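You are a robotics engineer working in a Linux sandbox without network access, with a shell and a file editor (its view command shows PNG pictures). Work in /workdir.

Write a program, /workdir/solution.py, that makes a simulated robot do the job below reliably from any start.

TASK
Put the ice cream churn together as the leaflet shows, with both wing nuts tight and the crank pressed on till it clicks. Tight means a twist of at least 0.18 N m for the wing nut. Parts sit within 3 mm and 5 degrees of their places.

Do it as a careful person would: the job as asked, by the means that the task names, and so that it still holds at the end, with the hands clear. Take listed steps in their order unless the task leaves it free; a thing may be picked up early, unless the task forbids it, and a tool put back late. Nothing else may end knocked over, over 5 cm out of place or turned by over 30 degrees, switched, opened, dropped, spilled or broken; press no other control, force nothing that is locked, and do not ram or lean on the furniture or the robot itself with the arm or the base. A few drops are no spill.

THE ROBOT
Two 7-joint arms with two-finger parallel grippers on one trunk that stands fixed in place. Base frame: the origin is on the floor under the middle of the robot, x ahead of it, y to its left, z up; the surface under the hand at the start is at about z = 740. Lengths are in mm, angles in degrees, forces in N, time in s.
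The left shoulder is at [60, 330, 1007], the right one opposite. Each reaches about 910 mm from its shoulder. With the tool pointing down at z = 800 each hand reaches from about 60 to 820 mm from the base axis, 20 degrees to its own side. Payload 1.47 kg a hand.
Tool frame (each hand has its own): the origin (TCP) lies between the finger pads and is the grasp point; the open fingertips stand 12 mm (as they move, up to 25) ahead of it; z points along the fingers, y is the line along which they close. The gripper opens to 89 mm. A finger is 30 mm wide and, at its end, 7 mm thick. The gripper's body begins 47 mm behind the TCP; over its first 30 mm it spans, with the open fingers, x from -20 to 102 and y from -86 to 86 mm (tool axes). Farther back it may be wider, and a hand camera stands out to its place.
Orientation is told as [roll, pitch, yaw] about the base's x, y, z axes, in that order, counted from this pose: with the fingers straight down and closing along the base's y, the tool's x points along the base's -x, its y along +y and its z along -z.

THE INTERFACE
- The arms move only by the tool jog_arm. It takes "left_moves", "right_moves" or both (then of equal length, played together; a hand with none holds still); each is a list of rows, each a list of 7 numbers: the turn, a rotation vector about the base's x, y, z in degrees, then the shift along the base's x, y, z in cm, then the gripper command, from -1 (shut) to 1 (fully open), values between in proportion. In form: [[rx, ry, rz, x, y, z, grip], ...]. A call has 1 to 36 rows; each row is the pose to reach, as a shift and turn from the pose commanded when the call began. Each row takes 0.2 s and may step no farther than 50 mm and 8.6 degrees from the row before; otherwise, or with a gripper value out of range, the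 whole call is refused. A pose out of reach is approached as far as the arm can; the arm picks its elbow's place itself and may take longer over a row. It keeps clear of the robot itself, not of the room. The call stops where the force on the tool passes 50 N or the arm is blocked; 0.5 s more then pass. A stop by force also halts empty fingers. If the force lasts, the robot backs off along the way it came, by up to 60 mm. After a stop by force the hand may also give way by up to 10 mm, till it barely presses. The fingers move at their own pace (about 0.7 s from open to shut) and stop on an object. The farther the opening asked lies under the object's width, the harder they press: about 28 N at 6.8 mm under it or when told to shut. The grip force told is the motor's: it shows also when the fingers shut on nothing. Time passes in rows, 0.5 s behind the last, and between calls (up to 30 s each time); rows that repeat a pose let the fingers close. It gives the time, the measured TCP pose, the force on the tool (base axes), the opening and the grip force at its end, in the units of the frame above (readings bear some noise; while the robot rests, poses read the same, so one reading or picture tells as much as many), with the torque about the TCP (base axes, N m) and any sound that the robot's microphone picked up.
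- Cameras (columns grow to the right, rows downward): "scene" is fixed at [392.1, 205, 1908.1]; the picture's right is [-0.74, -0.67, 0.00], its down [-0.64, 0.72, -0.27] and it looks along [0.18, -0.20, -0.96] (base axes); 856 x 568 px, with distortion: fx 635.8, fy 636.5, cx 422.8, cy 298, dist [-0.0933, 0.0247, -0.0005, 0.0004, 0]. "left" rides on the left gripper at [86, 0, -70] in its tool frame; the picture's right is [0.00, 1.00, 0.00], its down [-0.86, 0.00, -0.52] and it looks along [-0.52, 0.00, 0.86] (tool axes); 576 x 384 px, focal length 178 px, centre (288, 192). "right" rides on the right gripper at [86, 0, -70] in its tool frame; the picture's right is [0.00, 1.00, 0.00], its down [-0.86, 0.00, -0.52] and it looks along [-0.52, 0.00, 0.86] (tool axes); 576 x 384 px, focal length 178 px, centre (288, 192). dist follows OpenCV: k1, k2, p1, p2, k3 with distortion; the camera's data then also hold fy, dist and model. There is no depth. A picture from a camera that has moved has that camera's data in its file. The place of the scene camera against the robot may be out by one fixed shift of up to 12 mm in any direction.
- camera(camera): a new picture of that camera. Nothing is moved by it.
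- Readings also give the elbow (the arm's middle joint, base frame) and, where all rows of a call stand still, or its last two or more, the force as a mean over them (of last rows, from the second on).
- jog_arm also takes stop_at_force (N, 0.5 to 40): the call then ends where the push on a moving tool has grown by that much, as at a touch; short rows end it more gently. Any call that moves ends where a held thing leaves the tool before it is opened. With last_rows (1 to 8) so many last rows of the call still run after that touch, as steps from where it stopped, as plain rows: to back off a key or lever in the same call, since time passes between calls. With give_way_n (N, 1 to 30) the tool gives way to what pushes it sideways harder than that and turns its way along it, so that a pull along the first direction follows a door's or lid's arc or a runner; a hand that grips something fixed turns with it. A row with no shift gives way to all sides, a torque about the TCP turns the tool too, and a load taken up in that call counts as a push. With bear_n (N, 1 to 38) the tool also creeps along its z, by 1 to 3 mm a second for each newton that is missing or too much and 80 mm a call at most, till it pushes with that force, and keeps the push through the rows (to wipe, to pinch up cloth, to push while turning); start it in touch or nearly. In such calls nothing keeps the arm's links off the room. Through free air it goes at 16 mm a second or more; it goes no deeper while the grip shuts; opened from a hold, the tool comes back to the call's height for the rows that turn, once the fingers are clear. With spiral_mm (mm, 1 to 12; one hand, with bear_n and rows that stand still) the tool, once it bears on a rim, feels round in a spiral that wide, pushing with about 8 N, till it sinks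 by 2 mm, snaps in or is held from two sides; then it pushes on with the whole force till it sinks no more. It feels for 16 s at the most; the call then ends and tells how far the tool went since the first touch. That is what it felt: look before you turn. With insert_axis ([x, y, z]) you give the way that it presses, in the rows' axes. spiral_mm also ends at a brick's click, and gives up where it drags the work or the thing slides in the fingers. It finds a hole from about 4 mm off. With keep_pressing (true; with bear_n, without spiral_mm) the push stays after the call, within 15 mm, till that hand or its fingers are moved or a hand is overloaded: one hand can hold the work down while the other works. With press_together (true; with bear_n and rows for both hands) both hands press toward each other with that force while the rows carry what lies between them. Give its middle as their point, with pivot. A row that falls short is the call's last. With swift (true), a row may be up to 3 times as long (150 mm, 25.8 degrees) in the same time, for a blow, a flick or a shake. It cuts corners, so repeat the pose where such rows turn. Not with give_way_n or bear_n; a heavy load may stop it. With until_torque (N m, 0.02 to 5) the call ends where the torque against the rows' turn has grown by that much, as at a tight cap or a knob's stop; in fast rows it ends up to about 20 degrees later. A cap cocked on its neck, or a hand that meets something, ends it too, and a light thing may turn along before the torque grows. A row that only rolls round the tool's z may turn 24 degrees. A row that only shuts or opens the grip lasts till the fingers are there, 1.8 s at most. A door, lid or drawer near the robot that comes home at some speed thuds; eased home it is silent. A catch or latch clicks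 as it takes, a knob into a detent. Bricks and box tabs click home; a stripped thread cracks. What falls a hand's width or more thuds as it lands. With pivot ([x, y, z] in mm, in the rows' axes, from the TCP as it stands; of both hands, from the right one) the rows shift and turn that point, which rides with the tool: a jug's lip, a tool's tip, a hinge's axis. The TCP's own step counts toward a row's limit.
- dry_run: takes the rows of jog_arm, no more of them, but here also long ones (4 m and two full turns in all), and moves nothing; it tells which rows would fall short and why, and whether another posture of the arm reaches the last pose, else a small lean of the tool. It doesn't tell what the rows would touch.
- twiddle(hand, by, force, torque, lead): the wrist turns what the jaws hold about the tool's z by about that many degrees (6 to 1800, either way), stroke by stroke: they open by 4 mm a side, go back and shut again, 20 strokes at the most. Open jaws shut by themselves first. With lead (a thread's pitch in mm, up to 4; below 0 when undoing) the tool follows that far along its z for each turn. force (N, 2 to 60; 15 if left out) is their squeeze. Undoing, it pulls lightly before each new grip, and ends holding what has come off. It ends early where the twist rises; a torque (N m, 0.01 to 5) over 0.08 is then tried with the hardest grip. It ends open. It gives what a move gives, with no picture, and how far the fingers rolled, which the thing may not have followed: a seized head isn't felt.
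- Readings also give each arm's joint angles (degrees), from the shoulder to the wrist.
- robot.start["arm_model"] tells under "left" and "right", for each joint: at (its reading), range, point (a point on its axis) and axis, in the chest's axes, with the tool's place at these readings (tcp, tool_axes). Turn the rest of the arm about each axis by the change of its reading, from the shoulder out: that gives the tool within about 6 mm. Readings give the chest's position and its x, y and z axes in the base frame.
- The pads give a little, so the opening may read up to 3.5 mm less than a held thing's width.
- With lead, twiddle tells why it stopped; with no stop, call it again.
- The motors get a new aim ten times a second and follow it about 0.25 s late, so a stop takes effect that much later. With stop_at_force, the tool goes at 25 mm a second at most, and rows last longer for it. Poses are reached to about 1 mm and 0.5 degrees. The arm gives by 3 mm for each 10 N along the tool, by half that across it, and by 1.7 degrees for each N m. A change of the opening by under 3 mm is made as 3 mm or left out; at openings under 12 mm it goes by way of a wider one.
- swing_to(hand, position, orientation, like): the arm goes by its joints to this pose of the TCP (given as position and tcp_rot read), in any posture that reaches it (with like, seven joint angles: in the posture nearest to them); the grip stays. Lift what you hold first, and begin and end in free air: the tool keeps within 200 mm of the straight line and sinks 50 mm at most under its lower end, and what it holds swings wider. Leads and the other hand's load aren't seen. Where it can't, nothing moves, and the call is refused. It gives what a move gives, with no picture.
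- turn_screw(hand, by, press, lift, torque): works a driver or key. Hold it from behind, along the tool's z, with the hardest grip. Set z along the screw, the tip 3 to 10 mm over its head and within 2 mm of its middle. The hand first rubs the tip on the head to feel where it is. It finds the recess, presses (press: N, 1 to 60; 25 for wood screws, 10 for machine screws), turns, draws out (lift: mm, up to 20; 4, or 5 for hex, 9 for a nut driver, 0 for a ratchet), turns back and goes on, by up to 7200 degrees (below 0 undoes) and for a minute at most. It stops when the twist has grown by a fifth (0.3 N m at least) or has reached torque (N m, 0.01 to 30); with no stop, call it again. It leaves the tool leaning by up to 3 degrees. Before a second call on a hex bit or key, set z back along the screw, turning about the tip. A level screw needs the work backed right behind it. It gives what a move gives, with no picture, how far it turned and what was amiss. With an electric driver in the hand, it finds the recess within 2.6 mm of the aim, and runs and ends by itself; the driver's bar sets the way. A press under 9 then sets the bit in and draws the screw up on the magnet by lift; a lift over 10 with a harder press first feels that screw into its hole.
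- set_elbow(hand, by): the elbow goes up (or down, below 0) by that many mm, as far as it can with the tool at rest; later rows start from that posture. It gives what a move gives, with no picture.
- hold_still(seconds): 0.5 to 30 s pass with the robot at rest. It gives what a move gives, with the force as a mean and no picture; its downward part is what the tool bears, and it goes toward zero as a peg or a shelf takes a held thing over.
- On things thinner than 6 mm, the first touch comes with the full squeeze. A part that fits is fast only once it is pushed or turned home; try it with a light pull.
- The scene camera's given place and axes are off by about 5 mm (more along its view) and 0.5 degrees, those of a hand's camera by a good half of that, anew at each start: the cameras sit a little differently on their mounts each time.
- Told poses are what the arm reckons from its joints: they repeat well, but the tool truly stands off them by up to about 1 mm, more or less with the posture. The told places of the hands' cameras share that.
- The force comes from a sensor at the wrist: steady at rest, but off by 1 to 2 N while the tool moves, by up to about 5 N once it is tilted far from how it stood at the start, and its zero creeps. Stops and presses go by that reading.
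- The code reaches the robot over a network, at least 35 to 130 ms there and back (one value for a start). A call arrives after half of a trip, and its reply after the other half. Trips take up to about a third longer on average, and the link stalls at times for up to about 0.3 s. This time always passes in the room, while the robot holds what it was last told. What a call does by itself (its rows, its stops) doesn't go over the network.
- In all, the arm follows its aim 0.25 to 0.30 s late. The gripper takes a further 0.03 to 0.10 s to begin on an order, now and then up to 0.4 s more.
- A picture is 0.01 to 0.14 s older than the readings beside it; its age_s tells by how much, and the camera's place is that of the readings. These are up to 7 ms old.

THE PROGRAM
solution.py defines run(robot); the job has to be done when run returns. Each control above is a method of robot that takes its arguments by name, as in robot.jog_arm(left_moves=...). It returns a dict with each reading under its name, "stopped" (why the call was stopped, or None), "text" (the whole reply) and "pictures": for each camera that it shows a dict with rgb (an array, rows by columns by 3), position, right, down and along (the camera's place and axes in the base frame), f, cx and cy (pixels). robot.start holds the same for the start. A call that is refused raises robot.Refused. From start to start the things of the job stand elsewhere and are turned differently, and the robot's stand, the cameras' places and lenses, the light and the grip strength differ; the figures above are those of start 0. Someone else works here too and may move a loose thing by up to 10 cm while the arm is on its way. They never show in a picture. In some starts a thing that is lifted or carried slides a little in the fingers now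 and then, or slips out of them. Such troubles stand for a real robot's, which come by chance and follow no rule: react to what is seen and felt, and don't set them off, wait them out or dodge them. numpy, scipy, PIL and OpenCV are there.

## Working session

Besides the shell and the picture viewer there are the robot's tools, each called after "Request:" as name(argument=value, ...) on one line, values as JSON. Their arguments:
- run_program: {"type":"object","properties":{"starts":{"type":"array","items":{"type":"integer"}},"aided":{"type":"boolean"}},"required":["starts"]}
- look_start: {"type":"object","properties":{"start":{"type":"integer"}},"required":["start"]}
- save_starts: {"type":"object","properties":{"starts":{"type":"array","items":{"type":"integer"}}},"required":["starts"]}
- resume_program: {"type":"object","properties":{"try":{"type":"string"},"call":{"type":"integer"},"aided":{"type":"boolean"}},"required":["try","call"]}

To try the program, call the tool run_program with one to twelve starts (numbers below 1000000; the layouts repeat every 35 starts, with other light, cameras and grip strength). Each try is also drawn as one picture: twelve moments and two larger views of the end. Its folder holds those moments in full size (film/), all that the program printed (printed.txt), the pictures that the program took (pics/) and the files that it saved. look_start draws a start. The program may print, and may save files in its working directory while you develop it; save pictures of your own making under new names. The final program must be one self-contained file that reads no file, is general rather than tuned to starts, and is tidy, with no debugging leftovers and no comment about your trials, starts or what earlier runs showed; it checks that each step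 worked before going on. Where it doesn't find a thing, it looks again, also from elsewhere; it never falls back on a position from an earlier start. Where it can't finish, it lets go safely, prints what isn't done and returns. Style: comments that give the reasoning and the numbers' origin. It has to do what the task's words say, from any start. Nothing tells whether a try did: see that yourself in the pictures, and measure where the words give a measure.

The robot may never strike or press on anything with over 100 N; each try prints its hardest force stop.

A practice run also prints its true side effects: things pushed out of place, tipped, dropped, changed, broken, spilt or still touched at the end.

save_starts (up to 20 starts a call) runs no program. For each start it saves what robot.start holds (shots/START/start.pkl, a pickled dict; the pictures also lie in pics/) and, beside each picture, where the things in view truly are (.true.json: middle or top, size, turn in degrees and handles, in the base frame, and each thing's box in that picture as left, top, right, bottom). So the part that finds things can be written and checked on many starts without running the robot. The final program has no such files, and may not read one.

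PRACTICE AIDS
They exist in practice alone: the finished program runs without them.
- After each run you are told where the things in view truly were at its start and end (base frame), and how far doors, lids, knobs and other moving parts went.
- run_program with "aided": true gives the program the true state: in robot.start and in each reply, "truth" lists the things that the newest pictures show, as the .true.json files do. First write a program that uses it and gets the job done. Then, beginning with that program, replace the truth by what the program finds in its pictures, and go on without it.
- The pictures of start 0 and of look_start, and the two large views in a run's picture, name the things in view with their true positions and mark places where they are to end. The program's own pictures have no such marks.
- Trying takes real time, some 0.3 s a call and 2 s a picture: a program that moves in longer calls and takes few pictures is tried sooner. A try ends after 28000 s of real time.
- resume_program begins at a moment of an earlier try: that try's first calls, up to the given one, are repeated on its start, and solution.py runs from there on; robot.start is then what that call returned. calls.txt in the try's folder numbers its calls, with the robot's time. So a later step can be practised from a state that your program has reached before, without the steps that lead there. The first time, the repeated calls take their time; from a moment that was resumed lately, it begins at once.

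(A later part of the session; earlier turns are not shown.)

```bash
cd /workdir; cat src/70_job.py | head -420
```

```text
# ---------------------------------------------------------------- the job

# Places of the TCP (x, y to the hand's own side, z, azimuth) from which the work top is surveyed.
# The second set looks from other sides, and behind the pail.
STATIONS = [[(330, 280, 1000, 0), (520, 110, 1000, 0), (690, 270, 1000, 0)],
            [(400, 40, 980, -40), (450, 480, 980, 30), (680, 400, 1000, 20), (720, 170, 1020, -70)]]
TIGHT = 0.27                # N m: half as much again as is asked, for the sensor's noise


class Job:
    def __init__(self, robot):
        self.robot, self.room = robot, Room()
        self.arms = [Arm(robot, side) for side in ("left", "right")]
        self.drawn = np.zeros(3)                # how far the robot has slid the pail

    # ------------------------------------------------------------ moving about

    def router(self, arm):
        return Router(self.room, arm, arm.opening, arm.part, arm.hold)

    def travel(self, arm, goal, then=()):
        """Go to a pose round and over whatever stands between, in a posture that suits the poses to come."""
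        if goal is not arm.home:
            self.make_room(arm)
        router = self.router(arm)
        for _ in range(3):
            if arm.play(router.way(goal, after=then)):
                return
            router.shunned.append(arm.stance(arm.aim))
        arm.failed.append(goal)
        raise Setback("the arm fell short")

    def park(self, arm):
        if length(arm.aim[:3, 3] - arm.home[:3, 3]) > 5:
            self.travel(arm, arm.home)
            arm.unwind()

    def make_room(self, arm):
        self.park(self.arms[arm is self.arms[0]])

    def clear_of_things(self, arm, T):
        return shifted(T, self.router(arm).lifts(T[None])[0] * UP)

    # ------------------------------------------------------------ looking

    def look_at(self, place, height, way=90):
        """Two pictures of a place, from either side along a way: from straight above, too little shows."""
        arm = self.arms[int(place[1] < 0)]
        az, views = arm.outward(place), []
        for aside in (-80 * arm.sign, 80 * arm.sign):
            spot = place - 70 * heading(az) - aside * heading(az + way)
            goal = self.clear_of_things(arm, pose(attitude(az, 20), (*spot[:2], height)))
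            while not np.isfinite(arm.strain(goal)):
                goal = shifted(goal, 15 * unit((500, 250 * arm.sign, 1000) - goal[:3, 3]))
            self.travel(arm, goal)
            views.append(arm.picture())
        self.room.follow(views)
        return views

    def survey(self, stations, move):
        """Pictures of the whole work top: a list for each hand."""
        groups = []
        for arm in self.arms:
            groups.append([])
            for x, y, z, az in stations:
                move(arm, pose(attitude(az * arm.sign, 20), (x, y * arm.sign, z)))
                groups[-1].append(arm.picture())
            move(arm, arm.home)
        return groups

    def first_look(self):
        """Find all the things, and from them where the cameras sit."""
        room = self.room
        for arm in self.arms:
            arm.go(arm.home)                    # the hands start high above everything
            arm.unwind()
        groups = self.survey(STATIONS[0], Arm.go)
        for arm, views in zip(self.arms, groups):
            calibrate([views], [], (14, 10, 6, 4, 2, 1.5))
            arm.table_colour = table_colour(views)
            for view in views:
                view.table_colour = arm.table_colour
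        views = groups[0] + groups[1]
        room.map_table(views)
        # Large things first, so that bits of them are not taken for small ones.
        for thing in sorted(room.things, key=lambda thing: -thing.shape.radius):
            room.find(thing, views, rests=thing.rests[:1])
        calibrate(groups, [thing for thing in room.things if thing.seen], (4, 3, 2, 1.5))
        for arm, views in zip(self.arms, groups):
            arm.mount = views[0].mount
        right, left = (part for part in room.parts if part.shape is NUT)
        if right.seen and left.seen and right.middle[1] > left.middle[1]:
            right.pose, left.pose = left.pose, right.pose

    def look_for(self, thing):
        """Search round the place where a thing was last, then ever wider."""
        room, views = self.room, []
        if thing.pose is not None or thing.handled:
            place = (room.pail if thing.pose is None else thing).middle
            for way in (90, 0):
                views += self.look_at(place, 1000, way)
                if self.find_at_seat(thing, views, place, proof(thing)) or room.find(thing, views, place, 250):
                    return
            if thing.handled and room.find_askew(thing, views, place):
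                return
        views = []
        for stations in STATIONS:
            views += sum(self.survey(stations, self.travel), [])
            room.map_table(views)
            if room.find(thing, views) or room.find(thing, views, everywhere=True):
                return
            thing.misses += 1

    def find_at_seat(self, part, views, place, least):
        """Whether a part that was let go of or lost at a place has come to rest in its seat."""
        room = self.room
        seat = room.pail.pose @ part.seat
        if not part.handled or length(place[:2] - room.pail.pose[:2, 3]) > 150:
            return False
        guesses = [seat @ pose(spin(z=yaw)) for yaw in range(0, part.period or 1, 30)]
        if not room.find_off_table(part, views, guesses, least):
            return False
        # The seats centre the parts: one that is not home is off by far more than is allowed.
        part.seen = room.misfit(part, part.pose) < 1.5
        if part.seen and (part.shape is not CRANK or part.fast):
            room.join(part, part.pose)
        return part.seen

    def recover(self, part):
        """Look for the pail, the part, and any other thing that is no longer where it was."""
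        for thing in self.room.things:
            needed = thing in (part, self.room.pail)
            if not thing.seen and (needed or thing.pose is not None):
                self.look_for(thing)
                if not thing.seen:
                    thing.pose = thing.pose if thing is self.room.pail else None
                    if needed:
                        raise Setback(f"the {thing.name} is not to be seen")

    def locate(self, part):
        """Make sure of where the part is, and of where the things round it are."""
        self.recover(part)
        for _ in range(3):
            if part.mounted:
                return
            views = self.look_at(part.middle, 940)
            there = part.seen
            if there and part.on_table:
                # From near by, the attitudes that it can rest in are told apart.
                self.room.find(part, views, part.middle, 12)
            self.recover(part)
            if there:
                return
        raise Setback("a closer look does not bear out the find")

    def check_hold(self, arm):
        """Measure how the part sits in the fingers, as it may have slid. Returns the picture."""
        view, shape = arm.picture(), arm.part.shape
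        T, between = view.tool @ arm.hold, apply(view.tool, (0, 0, 12))
        found = []
        for sag in (0, 4, 8, 13):
            # The pads leave it free to shift in their plane and to turn about their normal.
            guess = fit(shape, shifted(T, -sag * UP), [view], [3, 0.7, 3, 1, 4, 1.5], view.tool[:3, :3],
                        (8, 5, 3, 2, 1.5), about=between)
            found.append((agreement(shape, guess, view)[0] - sag / 200, guess))
        mark, T = max(found, key=lambda f: f[0])
        if mark > FAIR:
            arm.hold = inverse(view.tool) @ T
        arm.part.pose = view.tool @ arm.hold
        return view

    # ------------------------------------------------------------ taking and putting

    def above(self, part, move):
        """The tool's pose over the pick, with the fingertips well above the part."""
        tips = apply(move.pick, hand_skin(opening_for(move.pinch))[0])[:, 2].min()
        return shifted(move.pick, max(30, apply(part.pose, part.shape.corners)[:, 2].max() + 12 - tips) * UP)

    def plan(self, part, choose, limit):
        """The move that a planner chooses, after a rehearsal of all its ways; None if there is none."""
        room = self.room
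        for _ in range(8):
            move = choose(Planner(room, self.arms, part, limit))
            if not move:
                return None
            arm = move.arm
            self.make_room(arm)
            # What the arm cannot do counts against the next plan.
            with contextlib.suppress(Setback):
                rows = Router(room, arm, opening_for(move.pinch)).way(self.above(part, move), after=[move.pick])
                loaded = Router(room, arm, move.pinch.width, part, move.hold)
                lifted = shifted(move.pick, self.lift(part, loaded, move.pick) * UP)
                rise = room.rise(part) if move.mounts else 30
                loaded.way(shifted(move.put, rise * UP), [*rows, move.pick, lifted], [move.put])
                return move
            self.park(arm)
        return None

    @staticmethod
    def lift(part, router, tool):
        """How far a part is lifted straight up: off the table, or right out of what it lies in."""
        return 40 if part.on_table else max(router.lifts(tool[None])[0], 40)

    def hover(self, part, move):
        """Look at the part from over the pick. Returns the pick as corrected; None if it no longer suits."""
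        arm, planned = move.arm, part.pose
        arm.open(opening_for(move.pinch))
        self.travel(arm, self.above(part, move), [move.pick])
        part.seen = self.room.confirm(part, [arm.picture()]) is not False
        if not part.seen:
            raise Setback("it has been moved")
        centre = apply(planned, move.pinch.centre)
        shift, turn = apply(part.pose, move.pinch.centre) - centre, turn_of(part.pose[:3, :3] @ planned[:3, :3].T)
        if not part.period:
            turn = np.degrees(np.cross(planned[:3, 2], part.pose[:3, 2]))
        return nudge(shift, turn[2] * UP, centre) @ move.pick if max(length(shift), length(turn[:2])) < 7 else None

    def take(self, part, arm, pinch, pick):
        arm.go(pose(pick[:3, :3], (*pick[:2, 3], arm.aim[2, 3])))
        part.handled = True
        # Where the tips must get right down to the table, they feel for it and rise to their height.
        closed, opened = (apply(pick, hand_skin(w)[0])[:, 2].min() - TABLE for w in (pinch.width, opening_for(pinch)))
        if closed < 2:
            arm.feel(shifted(pick, -(opened + 2.5) * UP), 4, step=2)
            arm.go(shifted(arm.pose, opened * UP))
        else:
            arm.feel(pick, 6)
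        if abs(arm.pose[2, 3] - pick[2, 3]) > 3:
            arm.failed.append(pick)
            raise Setback("the fingers came down on something")
        arm.open(0)
        # The pads give by up to 3.5 mm.
        if not -5 - pinch.slack < arm.opening - pinch.width < 3:
            arm.failed.append(pick)
            raise Setback("the fingers did not close on it")
        arm.part, arm.hold, arm.held_width = part, squared(inverse(arm.pose) @ part.pose, pinch), arm.opening
        lifted = shifted(arm.aim, self.lift(part, self.router(arm), arm.aim) * UP)
        if part.on_table:
            arm.go(lifted)
        elif arm.feel(lifted, 12):
            # A crank that fell on its shaft may have clicked home unheard.
            part.fast = part.shape is CRANK
            self.release(arm)
            part.seen = False
            raise Setback("it does not come free")

    def release(self, arm):
        """Open the fingers and draw them back."""
        part, arm.part = arm.part, None
        if part:
            part.pose, part.seen = arm.pose @ arm.hold, True
        arm.open(arm.opening + 18)
        arm.go(shifted(arm.aim, 45 * unit(UP - arm.aim[:3, 2])))

    def set_down(self, arm, target):
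        """Put the held part on the table."""
        self.travel(arm, shifted(target, 30 * UP) @ inverse(arm.hold), [target @ inverse(arm.hold)])
        self.check_hold(arm)
        put = target @ inverse(arm.hold)
        if apply(put, hand_skin(round(arm.opening))[1])[:, 2].min() < TABLE + 3:
            put = shifted(arm.aim, -30 * UP)                        # no room to make up for a slide
        arm.go(shifted(put, 15 * UP))
        arm.feel(shifted(put, -5 * UP), 3, step=2)
        self.release(arm)

    def line_up(self, arm, seat, height):
        """Bring the held part to that height over its seat, by what its camera shows of both."""
        room = self.room
        view = self.check_hold(arm)
        if room.confirm(room.pail, [view]) is False and not room.find(room.pail, [view], room.pail.middle, 130):
            room.pail.seen = False
            raise Setback("the pail has been moved")
        goal = shifted(room.pail.pose @ seat, height * UP) @ inverse(arm.hold)
        arm.go(pose(goal[:3, :3], (*goal[:2, 3], max(goal[2, 3], arm.aim[2, 3]))))
        arm.go(goal)

    def insert(self, arm, target):
        """Lower the held part into its seat; if it misses, try again, and then a little to each side."""
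        room, part = self.room, arm.part
        seat, put = inverse(room.pail.pose) @ target, target @ inverse(arm.hold)
        self.travel(arm, shifted(put, room.rise(part) * UP), [put])
        self.line_up(arm, seat, part.entry + 10)
        for offset in [(0, 0, 0)] * 2 + [r * heading(a + 30 * r) for r in (1.5, 3) for a in range(0, 360, 90)]:
            self.line_up(arm, shifted(seat, offset), part.entry + 5)
            home = room.pail.pose @ shifted(seat, offset) @ inverse(arm.hold)
            if (self.set_on_stud if part.shape is NUT else self.push_in)(arm, home):
                return
            arm.go(shifted(arm.aim, (home[2, 3] + part.entry + 10 - arm.aim[2, 3]) * UP))
        raise Setback("it does not go in")

    @staticmethod
    def set_on_stud(arm, home):
        """Touch the stud with the nut; True if a light pull shows that the thread has caught it."""
        arm.feel(shifted(home, -4 * UP), 2.5, step=2)           # more would push it through the fingers
        return arm.feel(shifted(arm.aim, 5 * UP), 4, step=1)

    def push_in(self, arm, home):
        """Lower the part till it bears; True if its depth shows that it is in."""
        arm.feel(shifted(home, -4 * UP), 7, step=2 if arm.part.entry < 20 else 4)
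        if arm.pose[2, 3] - home[2, 3] > 2:
            self.work_in(arm, home)
        return arm.pose[2, 3] - home[2, 3] < 4.5                # a miss would leave it 8 mm up, or more

    def work_in(self, arm, home):
        """Push on while twisting to and fro: that frees a part that has caught on a chamfer."""
        twist = 0.5 if arm.part.shape is BRIDGE else 4
        start, foot = arm.aim, apply(arm.aim, arm.hold[:3, 3])
        depth = min(start[2, 3] - home[2, 3] + 5, 16)
        if not arm.jog([nudge(-depth * k / 24 * UP, (0, 0, twist * np.sin(k * np.pi / 2)), foot) @ start
                        for k in range(1, 25)], stop_at_force=15):
            arm.feel(shifted(home, -5 * UP), 7)
        arm.jog([pose(start[:3, :3], arm.pose[:3, 3])])

    @staticmethod
    def press_home(arm):
        """Press the crank harder and harder until it clicks."""
        crank = arm.part
        try:
            for force in (15, 24, 32, 40):
                if not arm.clicked:
                    arm.feel(shifted(arm.aim, -(0.3 * force + 5) * UP), force, step=0.7)
        finally:
            crank.fast = arm.clicked
        arm.jog([arm.pose])
        if not crank.fast:
            raise Setback("it did not click")

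    def advance(self, part):
        """One step towards mounting the part: an easy move or room for one; failing that, a hard one."""
        self.locate(part)
        for limit in (EASY, HARD):
            if (part.mounted or self.carry(part, Planner.next_move, limit)
                    or self.make_way(part, lambda: Planner(self.room, self.arms, part, limit).next_move())):
                return
        raise Setback("there is no way to reach it")

    def carry(self, part, choose, limit):
        """One pick and put; False if the planner has none."""
        for _ in range(3):
            move = self.plan(part, choose, limit)
            if not move:
                return False
            pick = self.hover(part, move)
            if pick is not None:
                self.take(part, move.arm, move.pinch, pick)
                self.put(part, move)
                return True
        raise Setback("it keeps moving")

    def put(self, part, move):
        arm, origin = move.arm, part.pose if part.on_table else None
        try:
            if move.mounts:
                arm.clicked = False
                self.insert(arm, move.target)
                if part.shape is CRANK:
                    self.press_home(arm)
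                self.release(arm)
                # It was felt to go in, so the picture need only bear that out.
                part.seen = self.find_at_seat(part, [arm.picture()], part.middle, FAIR)
            else:
                self.set_down(arm, move.target)
        except Setback:
            if arm.part:
                arm.failed.append(move.put)
                self.put_back(arm, origin, move.target[:3, :3])
            raise
        if angles_of(move.put)[1] > 45:
            self.park(arm)

    def put_back(self, arm, origin, turn):
        """Set down a part that could not be put as planned: where it came from, or on any free spot."""
        part = arm.part
        if not self.room.pail.seen:
            arm.go(shifted(arm.aim, 60 * UP))
            self.look_for(self.room.pail)
        targets = [part.resting(turn if origin is None else origin[:3, :3], spot) for spot in self.room.free_spots(part)]
        for target in targets if origin is None else [origin, *targets]:
            if arm.part:
                with contextlib.suppress(Setback):
                    self.set_down(arm, target)

    # ------------------------------------------------------------ the pail

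    def slide_pail(self, shift):
        """Slide the pail over the table by its near wall."""
        pail = self.room.pail
        self.look_at(pail.middle, 1020)
        if not pail.seen:
            raise Setback("the pail has been moved")
        arm = self.arms[int(pail.middle[1] < 0)]
        wall = apply(pail.pose, (0, -(PAIL_RIM + PAIL_MOUTH) / 2, PAIL_HEIGHT - 10))
        pick = pose(attitude(azimuth(pail.pose[:3, 1]) - 90 * arm.sign, 0), wall + tip_ahead(9) * UP)
        arm.open(25)
        self.travel(arm, self.clear_of_things(arm, pick))
        if arm.feel(pick, 6):
            raise Setback("the fingers came down on something")
        arm.open(0)
        if not 4 < arm.opening < 18:                # the wall is 9 mm thick, curved and slanted
            raise Setback("the fingers did not close on the pail")
        arm.feel(shifted(pick, shift), 20)
        shift = (arm.pose - pick)[:3, 3] * (1, 1, 0)
        self.room.place(pail, shifted(pail.pose, shift))
        self.drawn += shift
        self.release(arm)
        self.look_at(pail.middle, 1020)

    def make_way(self, part, helps):
        """Move a neighbour of the part, or the pail, so that helps() holds; False if neither would do."""
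        room, pail = self.room, self.room.pail
        for other in room.parts:
            if (other.seen and not other.mounted and other is not part
                    and length(other.middle - part.middle) < other.shape.radius + 200):
                with room.supposing(other, shifted(other.pose, -2000 * UP)):
                    worth = helps()
                if worth and self.carry(other, Planner.aside, EASY):
                    return True
        near = length((part.middle - pail.middle)[:2]) < 330
```

```bash
cd /workdir; sed -n 420,540p src/70_job.py; cat src/45_room.py
```

```text
        near = length((part.middle - pail.middle)[:2]) < 330
        for distance, angle in itertools.product((40, 80, 120), (180, 145, 215, 110, 250, 0) if near else (180,)):
            shift = distance * heading(angle) - self.drawn
            if length(shift) > 15 and room.pail_may_slide(shift):
                with room.supposing(pail, shifted(pail.pose, shift)):
                    worth = helps()
                if worth:
                    self.slide_pail(shift)
                    return True
        return False

    # ------------------------------------------------------------ the wing nuts

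    def tighten(self, nut):
        """Turn a nut down by its wings, half a turn at a time, until it is tight."""
        room = self.room
        self.recover(nut)
        arm = min(self.arms, key=lambda arm: length(nut.middle - arm.shoulder))
        end = arm.outward(nut.middle) - 90

        def on_wings(az, above=0):
            # The fingertips stay 2 mm over the top of the hub.
            return pose(attitude(az, 0), apply(nut.pose, (0, 0, 12 + tip_ahead(4) + above)))

        def wings():
            return end + 10 + (azimuth(nut.pose[:3, 0]) - end - 10) % 180

        def turned(start, az):
            nut.seat = shifted(nut.seat, (az - start) / 360 * UP)               # the thread's pitch is 1 mm
            room.join(nut, pose(spin(z=az)))

        def in_reach():
            return np.isfinite(arm.strain(on_wings(end, 25)))

        if not in_reach() and self.make_way(nut, in_reach):
            return
        arm.open(44)
        self.travel(arm, on_wings(wings(), 25), [on_wings(wings())])
        if room.confirm(room.pail, [arm.picture()]) is False:
            room.pail.seen = False
            raise Setback("the pail has been moved")
        arm.go(on_wings(wings(), 20))
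        if arm.feel(on_wings(wings()), 5):
            raise Setback("the fingers came down on something")
        for _ in range(24):
            start, zero = wings(), arm.reading("moment")[2]
            arm.open(0)
            if not 1.5 < arm.opening < 8:
                raise Setback("the fingers did not close on the wings")
            goal = shifted(on_wings(end), (end - start) / 360 * UP)
            stopped = arm.jog(rows_through([arm.stance(arm.aim, start), arm.stance(goal)]), until_torque=0.1)
            az = end + wrap(angles_of(arm.pose)[0] - end - 90) + 90
            turned(start, az)
            # After a stop, the twist grows by 0.01 N m a degree: go on in small steps.
            for _ in range(15 * stopped):
                az -= 3
                arm.jog([on_wings(az)] * 2)
                turned(az + 3, az)
                if arm.reading("moment")[2] - zero > TIGHT:
                    nut.fast = True
                    return self.release(arm)
            arm.open(44)
            arm.go(on_wings(wings()))
        raise Setback("it turns without getting tight")

    # ------------------------------------------------------------ the whole

    def work_on(self, part):
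        if not part.mounted:
            return self.advance(part)
        try:
            self.tighten(part)
        except Setback:
            part.mounted = part.seen = False            # it has to be looked at anew
            raise

    def persist(self, part, done, step, tries):
        """Repeat a step until it is done; False if the tries run out."""
        for _ in range(tries):
            if done(part):
                break
            try:
                step(part)
            except (Setback, self.robot.Refused) as trouble:
                print(f"{part.name}: {trouble}")
                self.hands_clear()
        return done(part)

    def hands_clear(self):
        for arm in self.arms:
            with contextlib.suppress(Setback, self.robot.Refused):
                if arm.part:
                    arm.feel(shifted(arm.aim, (TABLE - arm.aim[2, 3]) * UP), 4)     # nothing is let go in the air
                if length(arm.aim[:3, 3] - arm.home[:3, 3]) > 5:
                    self.release(arm)
            with contextlib.suppress(Setback, self.robot.Refused):
                self.park(arm)

    def assemble(self):
        self.first_look()
        for part in self.room.parts:
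            if not self.persist(part, lambda part: part.done, self.work_on, 18):
                break
        # Things may end 50 mm out of place at most.
        self.persist(self.room.pail, lambda _: length(self.drawn) < 44, lambda _: self.slide_pail(-self.drawn), 3)


def run(robot):
    job = Job(robot)
    try:
        job.assemble()
    finally:
        job.hands_clear()
    undone = [f"the {part.name} is not {'tight' if part.mounted else 'on'}" for part in job.room.parts if not part.done]
    print("Not done: " + "; ".join(undone) if undone else "The churn is put together.")


# ---------------------------------------------------------------- what stands where

CELL = 3.0
CORNER = np.array([0.0, -810.0])                    # the maps cover all that the arms can reach
CELLS = np.stack(np.mgrid[:400, :540], -1) * CELL + CORNER
MARGINS = (3, 6, 12, 21)                            # clearances that plans are graded by
SURE, FAIR = 0.52, 0.35                             # support that proves a pose, and that keeps one
TALL = 200                                          # for whatever is no part: more than any tin


def cell_of(points):
    k = np.rint((points[..., :2] - CORNER) / CELL).astype(int)
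    return np.clip(k[..., 0], 0, CELLS.shape[0] - 1), np.clip(k[..., 1], 0, CELLS.shape[1] - 1)


def disc(radius):
    return cv2.getStructuringElement(cv2.MORPH_ELLIPSE, (2 * round(radius / CELL) + 1,) * 2)


def distance_to(mask):
    return cv2.distanceTransform((~mask).astype(np.uint8), cv2.DIST_L2, 5) * CELL


def proof(thing):
    """The support that is taken as a find: the longer a thing is missing, the less is worth a closer look."""
    return max(SURE - 0.04 * thing.misses, FAIR + 0.05)


class Room:
    """The parts as last seen, and the work top as far as it has been seen bare."""

    def __init__(self):
        self.things = make_parts()
        self.pail, *self.parts = self.things
        self.bare = np.zeros(CELLS.shape[:2], bool)

    def map_table(self, views):
        points = np.dstack([CELLS, np.full(CELLS.shape[:2], TABLE)])
        for view in views:
            self.bare |= sample(bare_table(view).astype(np.float32), view.project(points)) > 0.5

    def known(self, but=None):
        """Shapes and poses of the things. The pail, once found, counts even while its place is in doubt."""
        return [(p.shape, p.pose) for p in self.things if (p.seen or (p is self.pail and p.pose is not None))
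                and p is not but and not (p.mounted and but is self.pail)]

    def place(self, thing, T):
        """Note a thing's pose. The mounted parts ride with the pail."""
        if thing is self.pail:
            # The leaflet's view from above has the crank on the right: that end is the pail's +x.
            T = T @ pose(spin(z=180)) if T[1, 0] > 0 else T
            for part in self.parts:
                if part.mounted:
                    part.pose = T @ part.seat
        thing.pose, thing.seen, thing.misses = T, True, 0

    @contextlib.contextmanager
    def supposing(self, thing, T):
        """For a while, take a thing to be somewhere else. The work top under it is bare."""
        self.bare |= distance_to(ndimage.binary_fill_holes(self.tops() > 0)) <= 6
        kept = thing.pose
        self.place(thing, T)
        try:
            yield
        finally:
            self.place(thing, kept)

    def join(self, part, T):
        """Note that a part sits in its seat, at the heading that T has."""
        part.seat = pose(spin(z=azimuth((inverse(self.pail.pose) @ T)[:3, 0])), part.seat[:3, 3])
        part.mounted = True
        self.place(part, self.pail.pose @ part.seat)
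        if part.shape is BRIDGE:
            self.pail.shape = BRIDGED_PAIL

    def tops(self, but=None):
        """Height map of the known things; 0 where there is none."""
        top = np.zeros(CELLS.shape[:2], np.float32)
        for shape, T in self.known(but):
            points = shape.skin
            if shape is self.pail.shape:                                        # it is hollow
                points = points[length(points[:, :2]) > PAIL_MOUTH - 1]
            points = apply(T, points)
            np.maximum.at(top, cell_of(points), points[:, 2])
        return cv2.morphologyEx(top, cv2.MORPH_CLOSE, disc(9))

    def surroundings(self):
        """Cells of the tins, the leaflet and all that lies past the work top's edges."""
        unseen = ~self.bare & (distance_to(ndimage.binary_fill_holes(self.tops() > 0)) > 6)
        blobs, _ = ndimage.label(cv2.morphologyEx(unseen.astype(np.uint8), cv2.MORPH_OPEN, disc(36)))
        # What is smaller than a tin's foot is a part, or a shadow. The pail is not known at first.
        least = 60000 if self.pail.pose is None else 11000
        return (blobs > 0) & (np.bincount(blobs.ravel())[blobs] * CELL ** 2 > least)

    def heights(self, but=None):
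        """Height map of all that a hand must keep clear of, grown by each of the margins."""
        x = CELLS[..., 0]
        beyond = self.surroundings() & (x > x[self.bare].min() + 60)    # nothing stands on the robot's side
        # The leaflet is the one thing with a long straight foot. It leans back by 30 degrees.
        foot = beyond.argmax(0) * CELL
        straight = (foot > 600) & (ndimage.morphological_gradient(foot, 50) < 14)
        leaflet = ndimage.binary_dilation(straight, iterations=20)
        tall = np.where(leaflet, np.minimum((x - foot + 10) / np.tan(np.radians(30)), 280), TALL)
        top = np.maximum(self.tops(but), beyond * (TABLE + tall))
        return np.dstack([cv2.dilate(top.astype(np.float32), disc(m)) + 2 + m / 4 for m in MARGINS])

    def places_for(self, part, views, step, everywhere):
        """Places where the part might be: no view shows only bare table there, and nothing else is."""
        places = np.mgrid[150:1050:step, -750:750:step].reshape(2, -1).T
        half, broad, _ = np.sort(np.ptp(part.shape.corners, axis=0)) / 2
        middles = np.c_[places, np.full(len(places), TABLE + half)]
        x = CELLS[..., 0]
        possible = (distance_to(self.bare) < broad + 40) & (x > np.percentile(x[self.bare], 1))
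        if not everywhere:
            taken = self.surroundings() | ndimage.binary_fill_holes(self.tops(part) > 0)
            possible &= distance_to(taken) > 0.7 * half
        possible, seen = possible[cell_of(places)], False
        slack = {CAN: 45, LID: 15, CRANK: 20, DASHER: 15}.get(part.shape, step)     # steel mirrors the table
        for view in views:
            gap = cv2.distanceTransform(bare_table(view).astype(np.uint8), cv2.DIST_L2, 3)
            possible &= sample(gap, view.project(middles)) * view.pixel_size(middles) < slack
            seen |= view.sees(middles)
        return places[possible & seen]

    def overlaps(self, part, T):
        """Whether the part would lie in the same space as a known thing."""
        skin = apply(T, part.shape.skin[::9])
        return any((shape.depth(apply(inverse(place), skin)) > -1).mean() > 0.15
                   for shape, place in self.known(part))

    def find(self, thing, views, near=None, within=None, rests=None, everywhere=False):
        """Search the table for a thing, all over or within that far of a place; True if found."""
        step = 5 if thing.shape is NUT else 7
        places = self.places_for(thing, views, step, everywhere)
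        if within:
            places = places[length(places - near[:2]) < within]
        covers = self.known(thing)
        # A pose that is already known gives way only to a better one.
        least = max(proof(thing), 0.03 + (thing.seen and support(thing.shape, thing.pose, views, covers) or 0))
        for mark, T in search(thing, views, places, rests or thing.rests, step, covers) if len(places) else []:
            if mark > least and not self.overlaps(thing, T):
                self.place(thing, T)
                return True
        return False

    def confirm(self, thing, views):
        """Refine a thing's pose; False if the views show that it has gone, None if they cannot tell."""
        covers = self.known(thing)
        if not thing.on_table:
            return self.find_off_table(thing, views, [thing.pose], FAIR)
        if support(thing.shape, thing.pose, views, covers) is None:
            return None
        T = settle(thing, thing.pose, views, covers)
        if (support(thing.shape, T, views, covers, expected=True) or 0) < FAIR:
            return False
        self.place(thing, T)
        return True

    def follow(self, views):
        """Bring the places of the loose things near the camera up to date."""
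        self.map_table(views)
        for thing in self.things:
            if thing.seen and not thing.mounted and views[0].pixel_size(thing.middle) < 1.9:
                thing.seen = self.confirm(thing, views) is not False

    def find_off_table(self, part, views, guesses, least):
        """Fit a part that rests on others, from each guess; True if it is there.

        Steel mirrors the pail, so only the edges count, and of what is in the pail only the top.
        """
        covers = [(PAIL_DEPTHS, self.pail.pose)] + [(p.shape, p.pose) for p in self.parts
                                                    if p.mounted and p.shape not in (CAN, DASHER)]
        found = []
        for T in guesses:
            T = fit(part.shape, T, views, [3, 3, 3, 3, 3, 10], covers=covers, about=apply(T, part.shape.middle))
            edges = np.array([agreement(part.shape, T, view, covers)[0] for view in views])
            # Of two poses that fit, the better is the one that explains more: a lid's knob, say.
            amount = np.array([len(outline_in(view, part.shape, T, covers)[0]) for view in views])
            if np.sort(edges)[-2:].mean() > least and self.upholds(part, T):
                found.append(((edges ** 2 * amount ** 0.6).sum(), T))
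        if found:
            self.place(part, max(found, key=lambda f: f[0])[1])
        return bool(found)

    def upholds(self, part, T):
        """Whether a part could stay in a pose: it touches something on all sides of its middle."""
        skin = apply(T, part.shape.skin[::3])
        touches = skin[:, 2] < TABLE + 6
        for shape, place in self.known(part):
            touches |= shape.depth(apply(inverse(place), skin)) > -8
        ways = np.array([heading(angle) for angle in range(0, 360, 30)])
        return (((skin[touches] - apply(T, part.shape.middle)) @ ways.T).max(0, initial=-99) > -0.4 * part.shape.radius).all()

    def find_askew(self, part, views, near):
        """Search for a part that has come to rest on or against something; True if found."""
        places = np.mgrid[-130:131:9, -130:131:9].reshape(2, -1).T
        places = places[length(places) < 135] + near[:2]
        floor = TABLE + PAIL_FLOOR * (length(CELLS - self.pail.pose[:2, 3]) < PAIL_MOUTH)
        ground = np.maximum(self.tops(part), floor)
        return self.find_off_table(part, views, search_askew(part, views, places, ground), proof(part))

    def misfit(self, part, T):
        """How far a pose is off the part's seat, as a share of the 3 mm and 5 degrees allowed."""
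        local = inverse(self.pail.pose @ part.seat) @ T
        turned = abs(wrap(azimuth(local[:3, 0]), part.period)) if part.shape in (BRIDGE, CRANK) else 0
        # Of a tall part only the top shows, so that is where it is judged.
        top = part.shape.corners[:, 2].max() * UP
        return max(length(apply(local, top) - top) / 3, lean(local) / 5, turned / 5)

    def rise(self, part):
        """How far above its seat a part is clear of all the churn."""
        top = max(apply(p.pose, p.shape.corners)[:, 2].max() for p in self.things if p.mounted or p is self.pail)
        return max(top + 20 - apply(self.pail.pose, part.seat[:3, 3])[2], part.entry + 12)

    def pail_may_slide(self, shift):
        """Whether the pail keeps clear of the surroundings, and shoves no part, on that way."""
        centres = np.linspace(self.pail.pose[:3, 3], self.pail.pose[:3, 3] + shift, 5)
        gaps = np.full(5, 200.0)
        for part in self.parts:
            if part.seen and part.on_table:
                corners = apply(part.pose, part.shape.corners)
                gaps = np.minimum(gaps, length((corners - centres[:, None])[..., :2]).min(1))
        return gaps.min() > min(gaps[0] - 1, PAIL_RIM) and distance_to(self.surroundings())[cell_of(centres[-1])] > 125

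    def free_spots(self, part):
        """A few places with room round them to set a part down, the best first."""
        taken = self.surroundings() | ndimage.binary_fill_holes(self.tops(part) > 0)
        room = distance_to(taken) - np.ptp(part.shape.corners, axis=0).max() / 2
        # Near the middle both hands reach it.
        worth = np.minimum(room, 70) - 0.12 * length((CELLS - (540, 0)) * (2, 1))
        worth[(room < 20) | (CELLS[..., 0] < 420) | (CELLS[..., 0] > 760)] = -np.inf
        spots = []
        while len(spots) < 8 and np.isfinite(worth.max()):
            spots.append(CELLS[np.unravel_index(worth.argmax(), worth.shape)])
            worth[length(CELLS - spots[-1]) < 90] = -np.inf
        return spots
```

```bash
cd /workdir; cat src/50_arm.py src/55_route.py
```

```text
# ---------------------------------------------------------------- the arms

class Setback(Exception):
    """A step did not go as planned: look again and plan anew."""


def attitude(az, tilt, roll=0.0):
    """The tool's turn: its camera faces az, and tilt swings the fingers from straight down that way."""
    angles = np.stack(np.broadcast_arrays(az, roll, -tilt), -1)
    return Rotation.from_euler("ZXY", angles, degrees=True).as_matrix() * (1, -1, -1)


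def angles_of(T):
    """Azimuth, tilt and roll of a tool pose, or of several."""
    angles = Rotation.from_matrix(T[..., :3, :3] * (1, -1, -1)).as_euler("ZXY", degrees=True)
    return angles[..., [0, 2, 1]] * (1, -1, 1)


def poses_of(stances):
    """Tool poses from stances: rows of x, y, z, azimuth, tilt and roll."""
    poses = np.tile(np.eye(4), (len(stances), 1, 1))
    poses[:, :3, :3], poses[:, :3, 3] = attitude(*stances[:, 3:].T), stances[:, :3]
    return poses


def rows_through(stances):
    """Poses from the first stance through the others, within the 50 mm and 8.6 degrees of a row."""
    rows = []
    for a, b in zip(stances, stances[1:]):
        count = int(max(length(b[:3] - a[:3]) / 35, np.abs(b[3:] - a[3:]).sum() / 8)) + 1
        rows += [*np.linspace(a, b, count + 1)[1:], b]          # the arm follows a row late
    return list(poses_of(np.array(rows)))


# The joints at the parking place with the elbow up and the wrist unwound; both arms read alike.
PARKED_JOINTS = [-32, -39, 0, 137, 0, 82, -32]


class Arm:
    """One arm: its readings, the pose last commanded, what it holds, and moves along straight lines."""

    def __init__(self, robot, side):
        self.robot, self.side = robot, side
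        self.sign = 1 if side == "left" else -1
        self.shoulder = np.add(robot.start["chest position"], (60, 330 * self.sign, 0))
        self.home = pose(attitude(0, 0), (300, 480 * self.sign, 1050))      # clear of the other arm
        self.reply = robot.start
        self.aim = self.pose
        self.grip = 1.0
        self.mount, self.table_colour = CAMERA_MOUNT, None
        # The last joint tells which way round the wrist is wound.
        self.wound = self.outward(self.aim[:3, 3]) + self.sign * self.reading("joint angles")[6]
        self.part = self.hold = self.held_width = None      # hold: the part's pose in the tool frame
        self.clicked = False
        self.failed = []                                    # poses at which something went wrong

    def reading(self, name):
        return np.array(self.reply[f"{self.side}_{name}"])

    @property
    def pose(self):
        turn = Rotation.from_euler("xyz", self.reading("tcp_rot"), degrees=True).as_matrix()
        return pose(turn * (-1, 1, -1), self.reading("position"))

    @property
    def opening(self):
        return float(self.reading("opening"))

    def outward(self, place):
        return azimuth(place - self.shoulder)

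    def stance(self, T, near=None):
        """Place and angles of a pose. The wrist never winds past facing its shoulder."""
        az, tilt, roll = angles_of(T)
        near = self.outward(T[:3, 3]) if near is None else near
        return np.array([*T[:3, 3], near + wrap(az - near), tilt, roll])

    def strain(self, poses):
        """How awkward tool poses are: 0 if they are easy, infinite if they are out of reach.

        The arm's model puts the wrist's bend 247 mm behind the TCP and 76 mm beside the tool's
        axis, and at most 648 mm from the shoulder.
        """
        turns, along, places = poses[..., :3, :3], poses[..., :3, 2], poses[..., :3, 3]
        wrist = places - 247 * along
        back = self.shoulder - wrist
        behind = (back * along).sum(-1)
        span = np.hypot(behind, length(back - behind[..., None] * along) - 76)
        wound = np.abs(wrap(azimuth(turns[..., 1]) + 90 - self.outward(places)))
        steep = along[..., 2] < -0.8
        possible = ((span > 190) & (span < 643) & (wound < np.where(steep, 150, 100))
                    & (wrist[..., 0] > 170))                                    # the trunk is there
        cost = (wound / 100) ** 2 + ramp(span, 600, 643) + ramp(span, 260, 190) + ramp(wrist[..., 0], 260, 170)
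        for T in self.failed:
            alike = (turns * T[:3, :3]).sum((-2, -1)) > 2.8                     # within 26 degrees
            cost = cost + 2.0 * (alike & (length(places - T[:3, 3]) < 70))
        return np.where(possible, cost, np.inf)

    def moves(self, poses):
        """The poses as the robot takes them."""
        return {f"{self.side}_moves": [[*turn_of(T[:3, :3] @ self.aim[:3, :3].T).tolist(),
                                        *((T[:3, 3] - self.aim[:3, 3]) / 10).tolist(), self.grip] for T in poses]}

    def reaches(self, poses):
        """How many of the poses, played in turn, the robot itself expects to reach."""
        asked = np.unique(np.linspace(0, len(poses) - 1, 36).round().astype(int))
        reply = self.robot.dry_run(**self.moves([poses[k] for k in asked]))
        row = re.search(r"\d+", reply.get(f"{self.side} hand would fall short", ""))
        return asked[int(row[0]) - 1] if row else len(poses)

    def jog(self, poses, **options):
        """Play the poses; True if the call was stopped on the way."""
        self.reply = self.robot.jog_arm(**self.moves(poses), **options)
        self.clicked |= bool(re.search("snap|click", str(self.reply.get("heard"))))
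        stopped = self.reply["stopped"]
        pushing = length(self.reading("wrist_force")) > 7                # the arm gives by 0.3 mm a newton
        arrived = not stopped and (pushing or length(poses[-1][:3, 3] - self.pose[:3, 3]) < 3)
        for T in poses if arrived else poses[:len(poses) // 2] + [self.pose]:
            self.wound += wrap(angles_of(T)[0] - self.wound)
        # After a stop, the robot takes the pose that it has as the one commanded.
        self.aim = poses[-1] if arrived else self.pose
        if self.part and ("left the tool" in (stopped or "") or self.opening < self.held_width - 5):
            part, self.part = self.part, None
            part.pose, part.seen = self.pose @ self.hold, False
            raise Setback("it slipped out of the fingers")
        return bool(stopped)

    def play(self, poses):
        """Move through free air; False if the arm falls short on the way."""
        for k in range(0, len(poses), 22):                # under half a turn in each call
            if self.jog(poses[k:k + 22]):
                self.failed.append(poses[-1])
                raise Setback("the arm met something")
            if self.aim is not poses[k:k + 22][-1]:
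                return False
        return True

    def go(self, goal):
        """Move in a straight line."""
        for _ in range(2):
            if self.play(rows_through([self.stance(self.aim, self.wound), self.stance(goal)])):
                return
        self.failed.append(goal)
        raise Setback("the arm fell short")

    def feel(self, goal, force, step=4.0):
        """Move slowly until the push has grown by force; True if it touched."""
        count = min(36, int(length(goal[:3, 3] - self.aim[:3, 3]) / step) + 1)
        poses = [shifted(goal, (self.aim - goal)[:3, 3] * k / count) for k in range(count)]
        return self.jog(poses[::-1], stop_at_force=force)

    def open(self, width):
        """Set the fingers' opening; 0 squeezes whatever lies between them."""
        self.grip = float(np.clip(width / 44.45 - 1, -1, 1))
        self.jog([self.aim])

    def unwind(self):
        """At the parking place: go back to the usual posture if the elbow or the wrist has flipped."""
        if np.abs(self.reading("joint angles") - PARKED_JOINTS).max() > 70:
            with contextlib.suppress(self.robot.Refused):
                self.reply = self.robot.swing_to(hand=self.side, position=self.home[:3, 3].tolist(),
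                                                 orientation=[0, 0, 180], like=PARKED_JOINTS)
                self.aim, self.wound = self.pose, 0.0

    def picture(self):
        picture = self.robot.camera(camera=self.side)["pictures"][self.side]
        view = View(picture, self.pose[:3, 3], self.opening)
        view.set_mount(self.mount)
        view.table_colour = self.table_colour
        return view


# ---------------------------------------------------------------- ways through the free air

def heights_under(heights, poses, skin):
    """For each pose and each point of a skin: the height maps' values there, less the point's height."""
    points = skin @ poses[:, :3, :3].transpose(0, 2, 1) + poses[:, None, :3, 3]
    return heights[cell_of(points)] - points[..., 2:]


class Router:
    """Finds short ways for a hand, and for a part in it, that keep well clear of all things."""

    SCALE = np.array([1, 1, 1, 1.5, 1.5, 1.5])      # a degree moves the hand's outline by about 1.5 mm

    def __init__(self, room, arm, opening, part=None, hold=None):
        self.arm = arm
        self.heights = np.maximum(room.heights(but=part), TABLE) + 0.7 * np.array(MARGINS, np.float32)
        self.skin = np.vstack([skin[::2] for skin in hand_skin(10 * round(opening / 10))])
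        self.load, self.shunned = None, []
        if part:
            load = part.shape.skin[::len(part.shape.skin) // 150]
            self.skin = np.vstack([self.skin, apply(hold, load)])
            self.load, self.pail = apply(hold, part.shape.middle), room.pail.pose[:2, 3]

    def lifts(self, poses):
        """How much each pose must be raised to keep the widest margin."""
        return np.maximum(heights_under(self.heights, poses, self.skin)[..., -1].max(1), 0)

    def inside(self, poses):
        """How many of the skin's points lie within each margin."""
        return (heights_under(self.heights, poses, self.skin) > 0).sum(1)

    def hazard(self, stances):
        """What a millimetre of the way costs there, beyond its length."""
        poses = poses_of(stances)
        cost = np.log1p(self.inside(poses)) @ (20, 3, 1, 0.5) + np.clip(self.arm.strain(poses) - 1.8, 0, 100)
        for stance in self.shunned:
            cost += 10 * ramp(length((stances - stance) * self.SCALE), 110, 40)
        if self.load is not None:
            # What falls into the pail is hard to get out, so a load goes round it where it can.
            cost += 6 * ramp(length((poses[:, :3, :3] @ self.load + poses[:, :3, 3])[:, :2] - self.pail), 150, 80)
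        return cost

    def cheapest(self, stances):
        """The cheapest way from the first stance to the second, by any of the others, and its mean hazard.

        This is an A* search that prices a leg only when its turn has come.
        """
        gap = length((stances[:, None] - stances) * self.SCALE)
        queue, before = [(0.0, 0.0, 0, 0, True)], {}
        while 1 not in before:
            _, cost, k, parent, priced = heapq.heappop(queue)
            if k not in before and priced:
                before[k] = parent
                for j in range(len(stances)):
                    heapq.heappush(queue, (cost + gap[k, j] + gap[j, 1], cost, j, k, False))
            elif k not in before:
                leg = np.linspace(stances[parent], stances[k], int(gap[parent, k] / 12) + 3)
                hazard = self.hazard(leg)
                cost += gap[parent, k] * (1 + (hazard[1:] + hazard[:-1]).mean() / 2)
                heapq.heappush(queue, (cost + gap[k, 1], cost, k, parent, True))
        way = [1]
        while way[0]:
            way.insert(0, before[way[0]])
        return stances[way], cost / max(gap[0, 1], 1) - 1

    def route(self, start, goal):
        """Rows between two stances. Corners are tried at random, first far and wide, then near the best."""
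        random = np.random.default_rng(len(self.shunned))
        ends = np.array([start, goal])
        way, hazard = self.cheapest(ends)
        corners = np.vstack([ends + (0, 0, rise, 0, 0, 0) for rise in (25, 60, 120)])
        for spread in (1.0, 0.5, 0.25) if hazard > 0.01 else ():
            share = random.uniform(-0.2, len(way) - 0.8, 120)
            tried = np.array([np.interp(share, range(len(way)), column) for column in way.T]).T
            tried += spread * random.normal(size=tried.shape) * (80, 80, 25, 25, 12, 0)
            tried[::2, 2] += self.lifts(poses_of(tried[::2])) + random.uniform(0, 25 * spread, 60)
            tried = tried[np.argsort(self.hazard(tried).round(), kind="stable")[:25]]
            way, _ = self.cheapest(np.vstack([ends, corners, tried]))
            corners = way[1:-1]
        return rows_through(way)

    def way(self, goal, before=(), after=()):
        """Rows to a goal that touch nothing, and that the arm can play between the poses before and after."""
        arm = self.arm
        start = arm.stance(before[-1]) if before else arm.stance(arm.aim, arm.wound)
        for _ in range(4):
            rows = self.route(start, arm.stance(goal))
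            touching = self.inside(np.array([*poses_of(start[None]), *rows]))[:, 0]
            reached = arm.reaches([*before, *rows, *after]) - len(before)
            if reached == len(rows) + len(after) and touching.max() <= touching[[0, -1]].max() + 1:
                return rows
            self.shunned.append(arm.stance(rows[np.clip(reached, 0, len(rows) // 2)]))
        arm.failed.append([goal, *after][-1])
        raise Setback("there is no free way")
```

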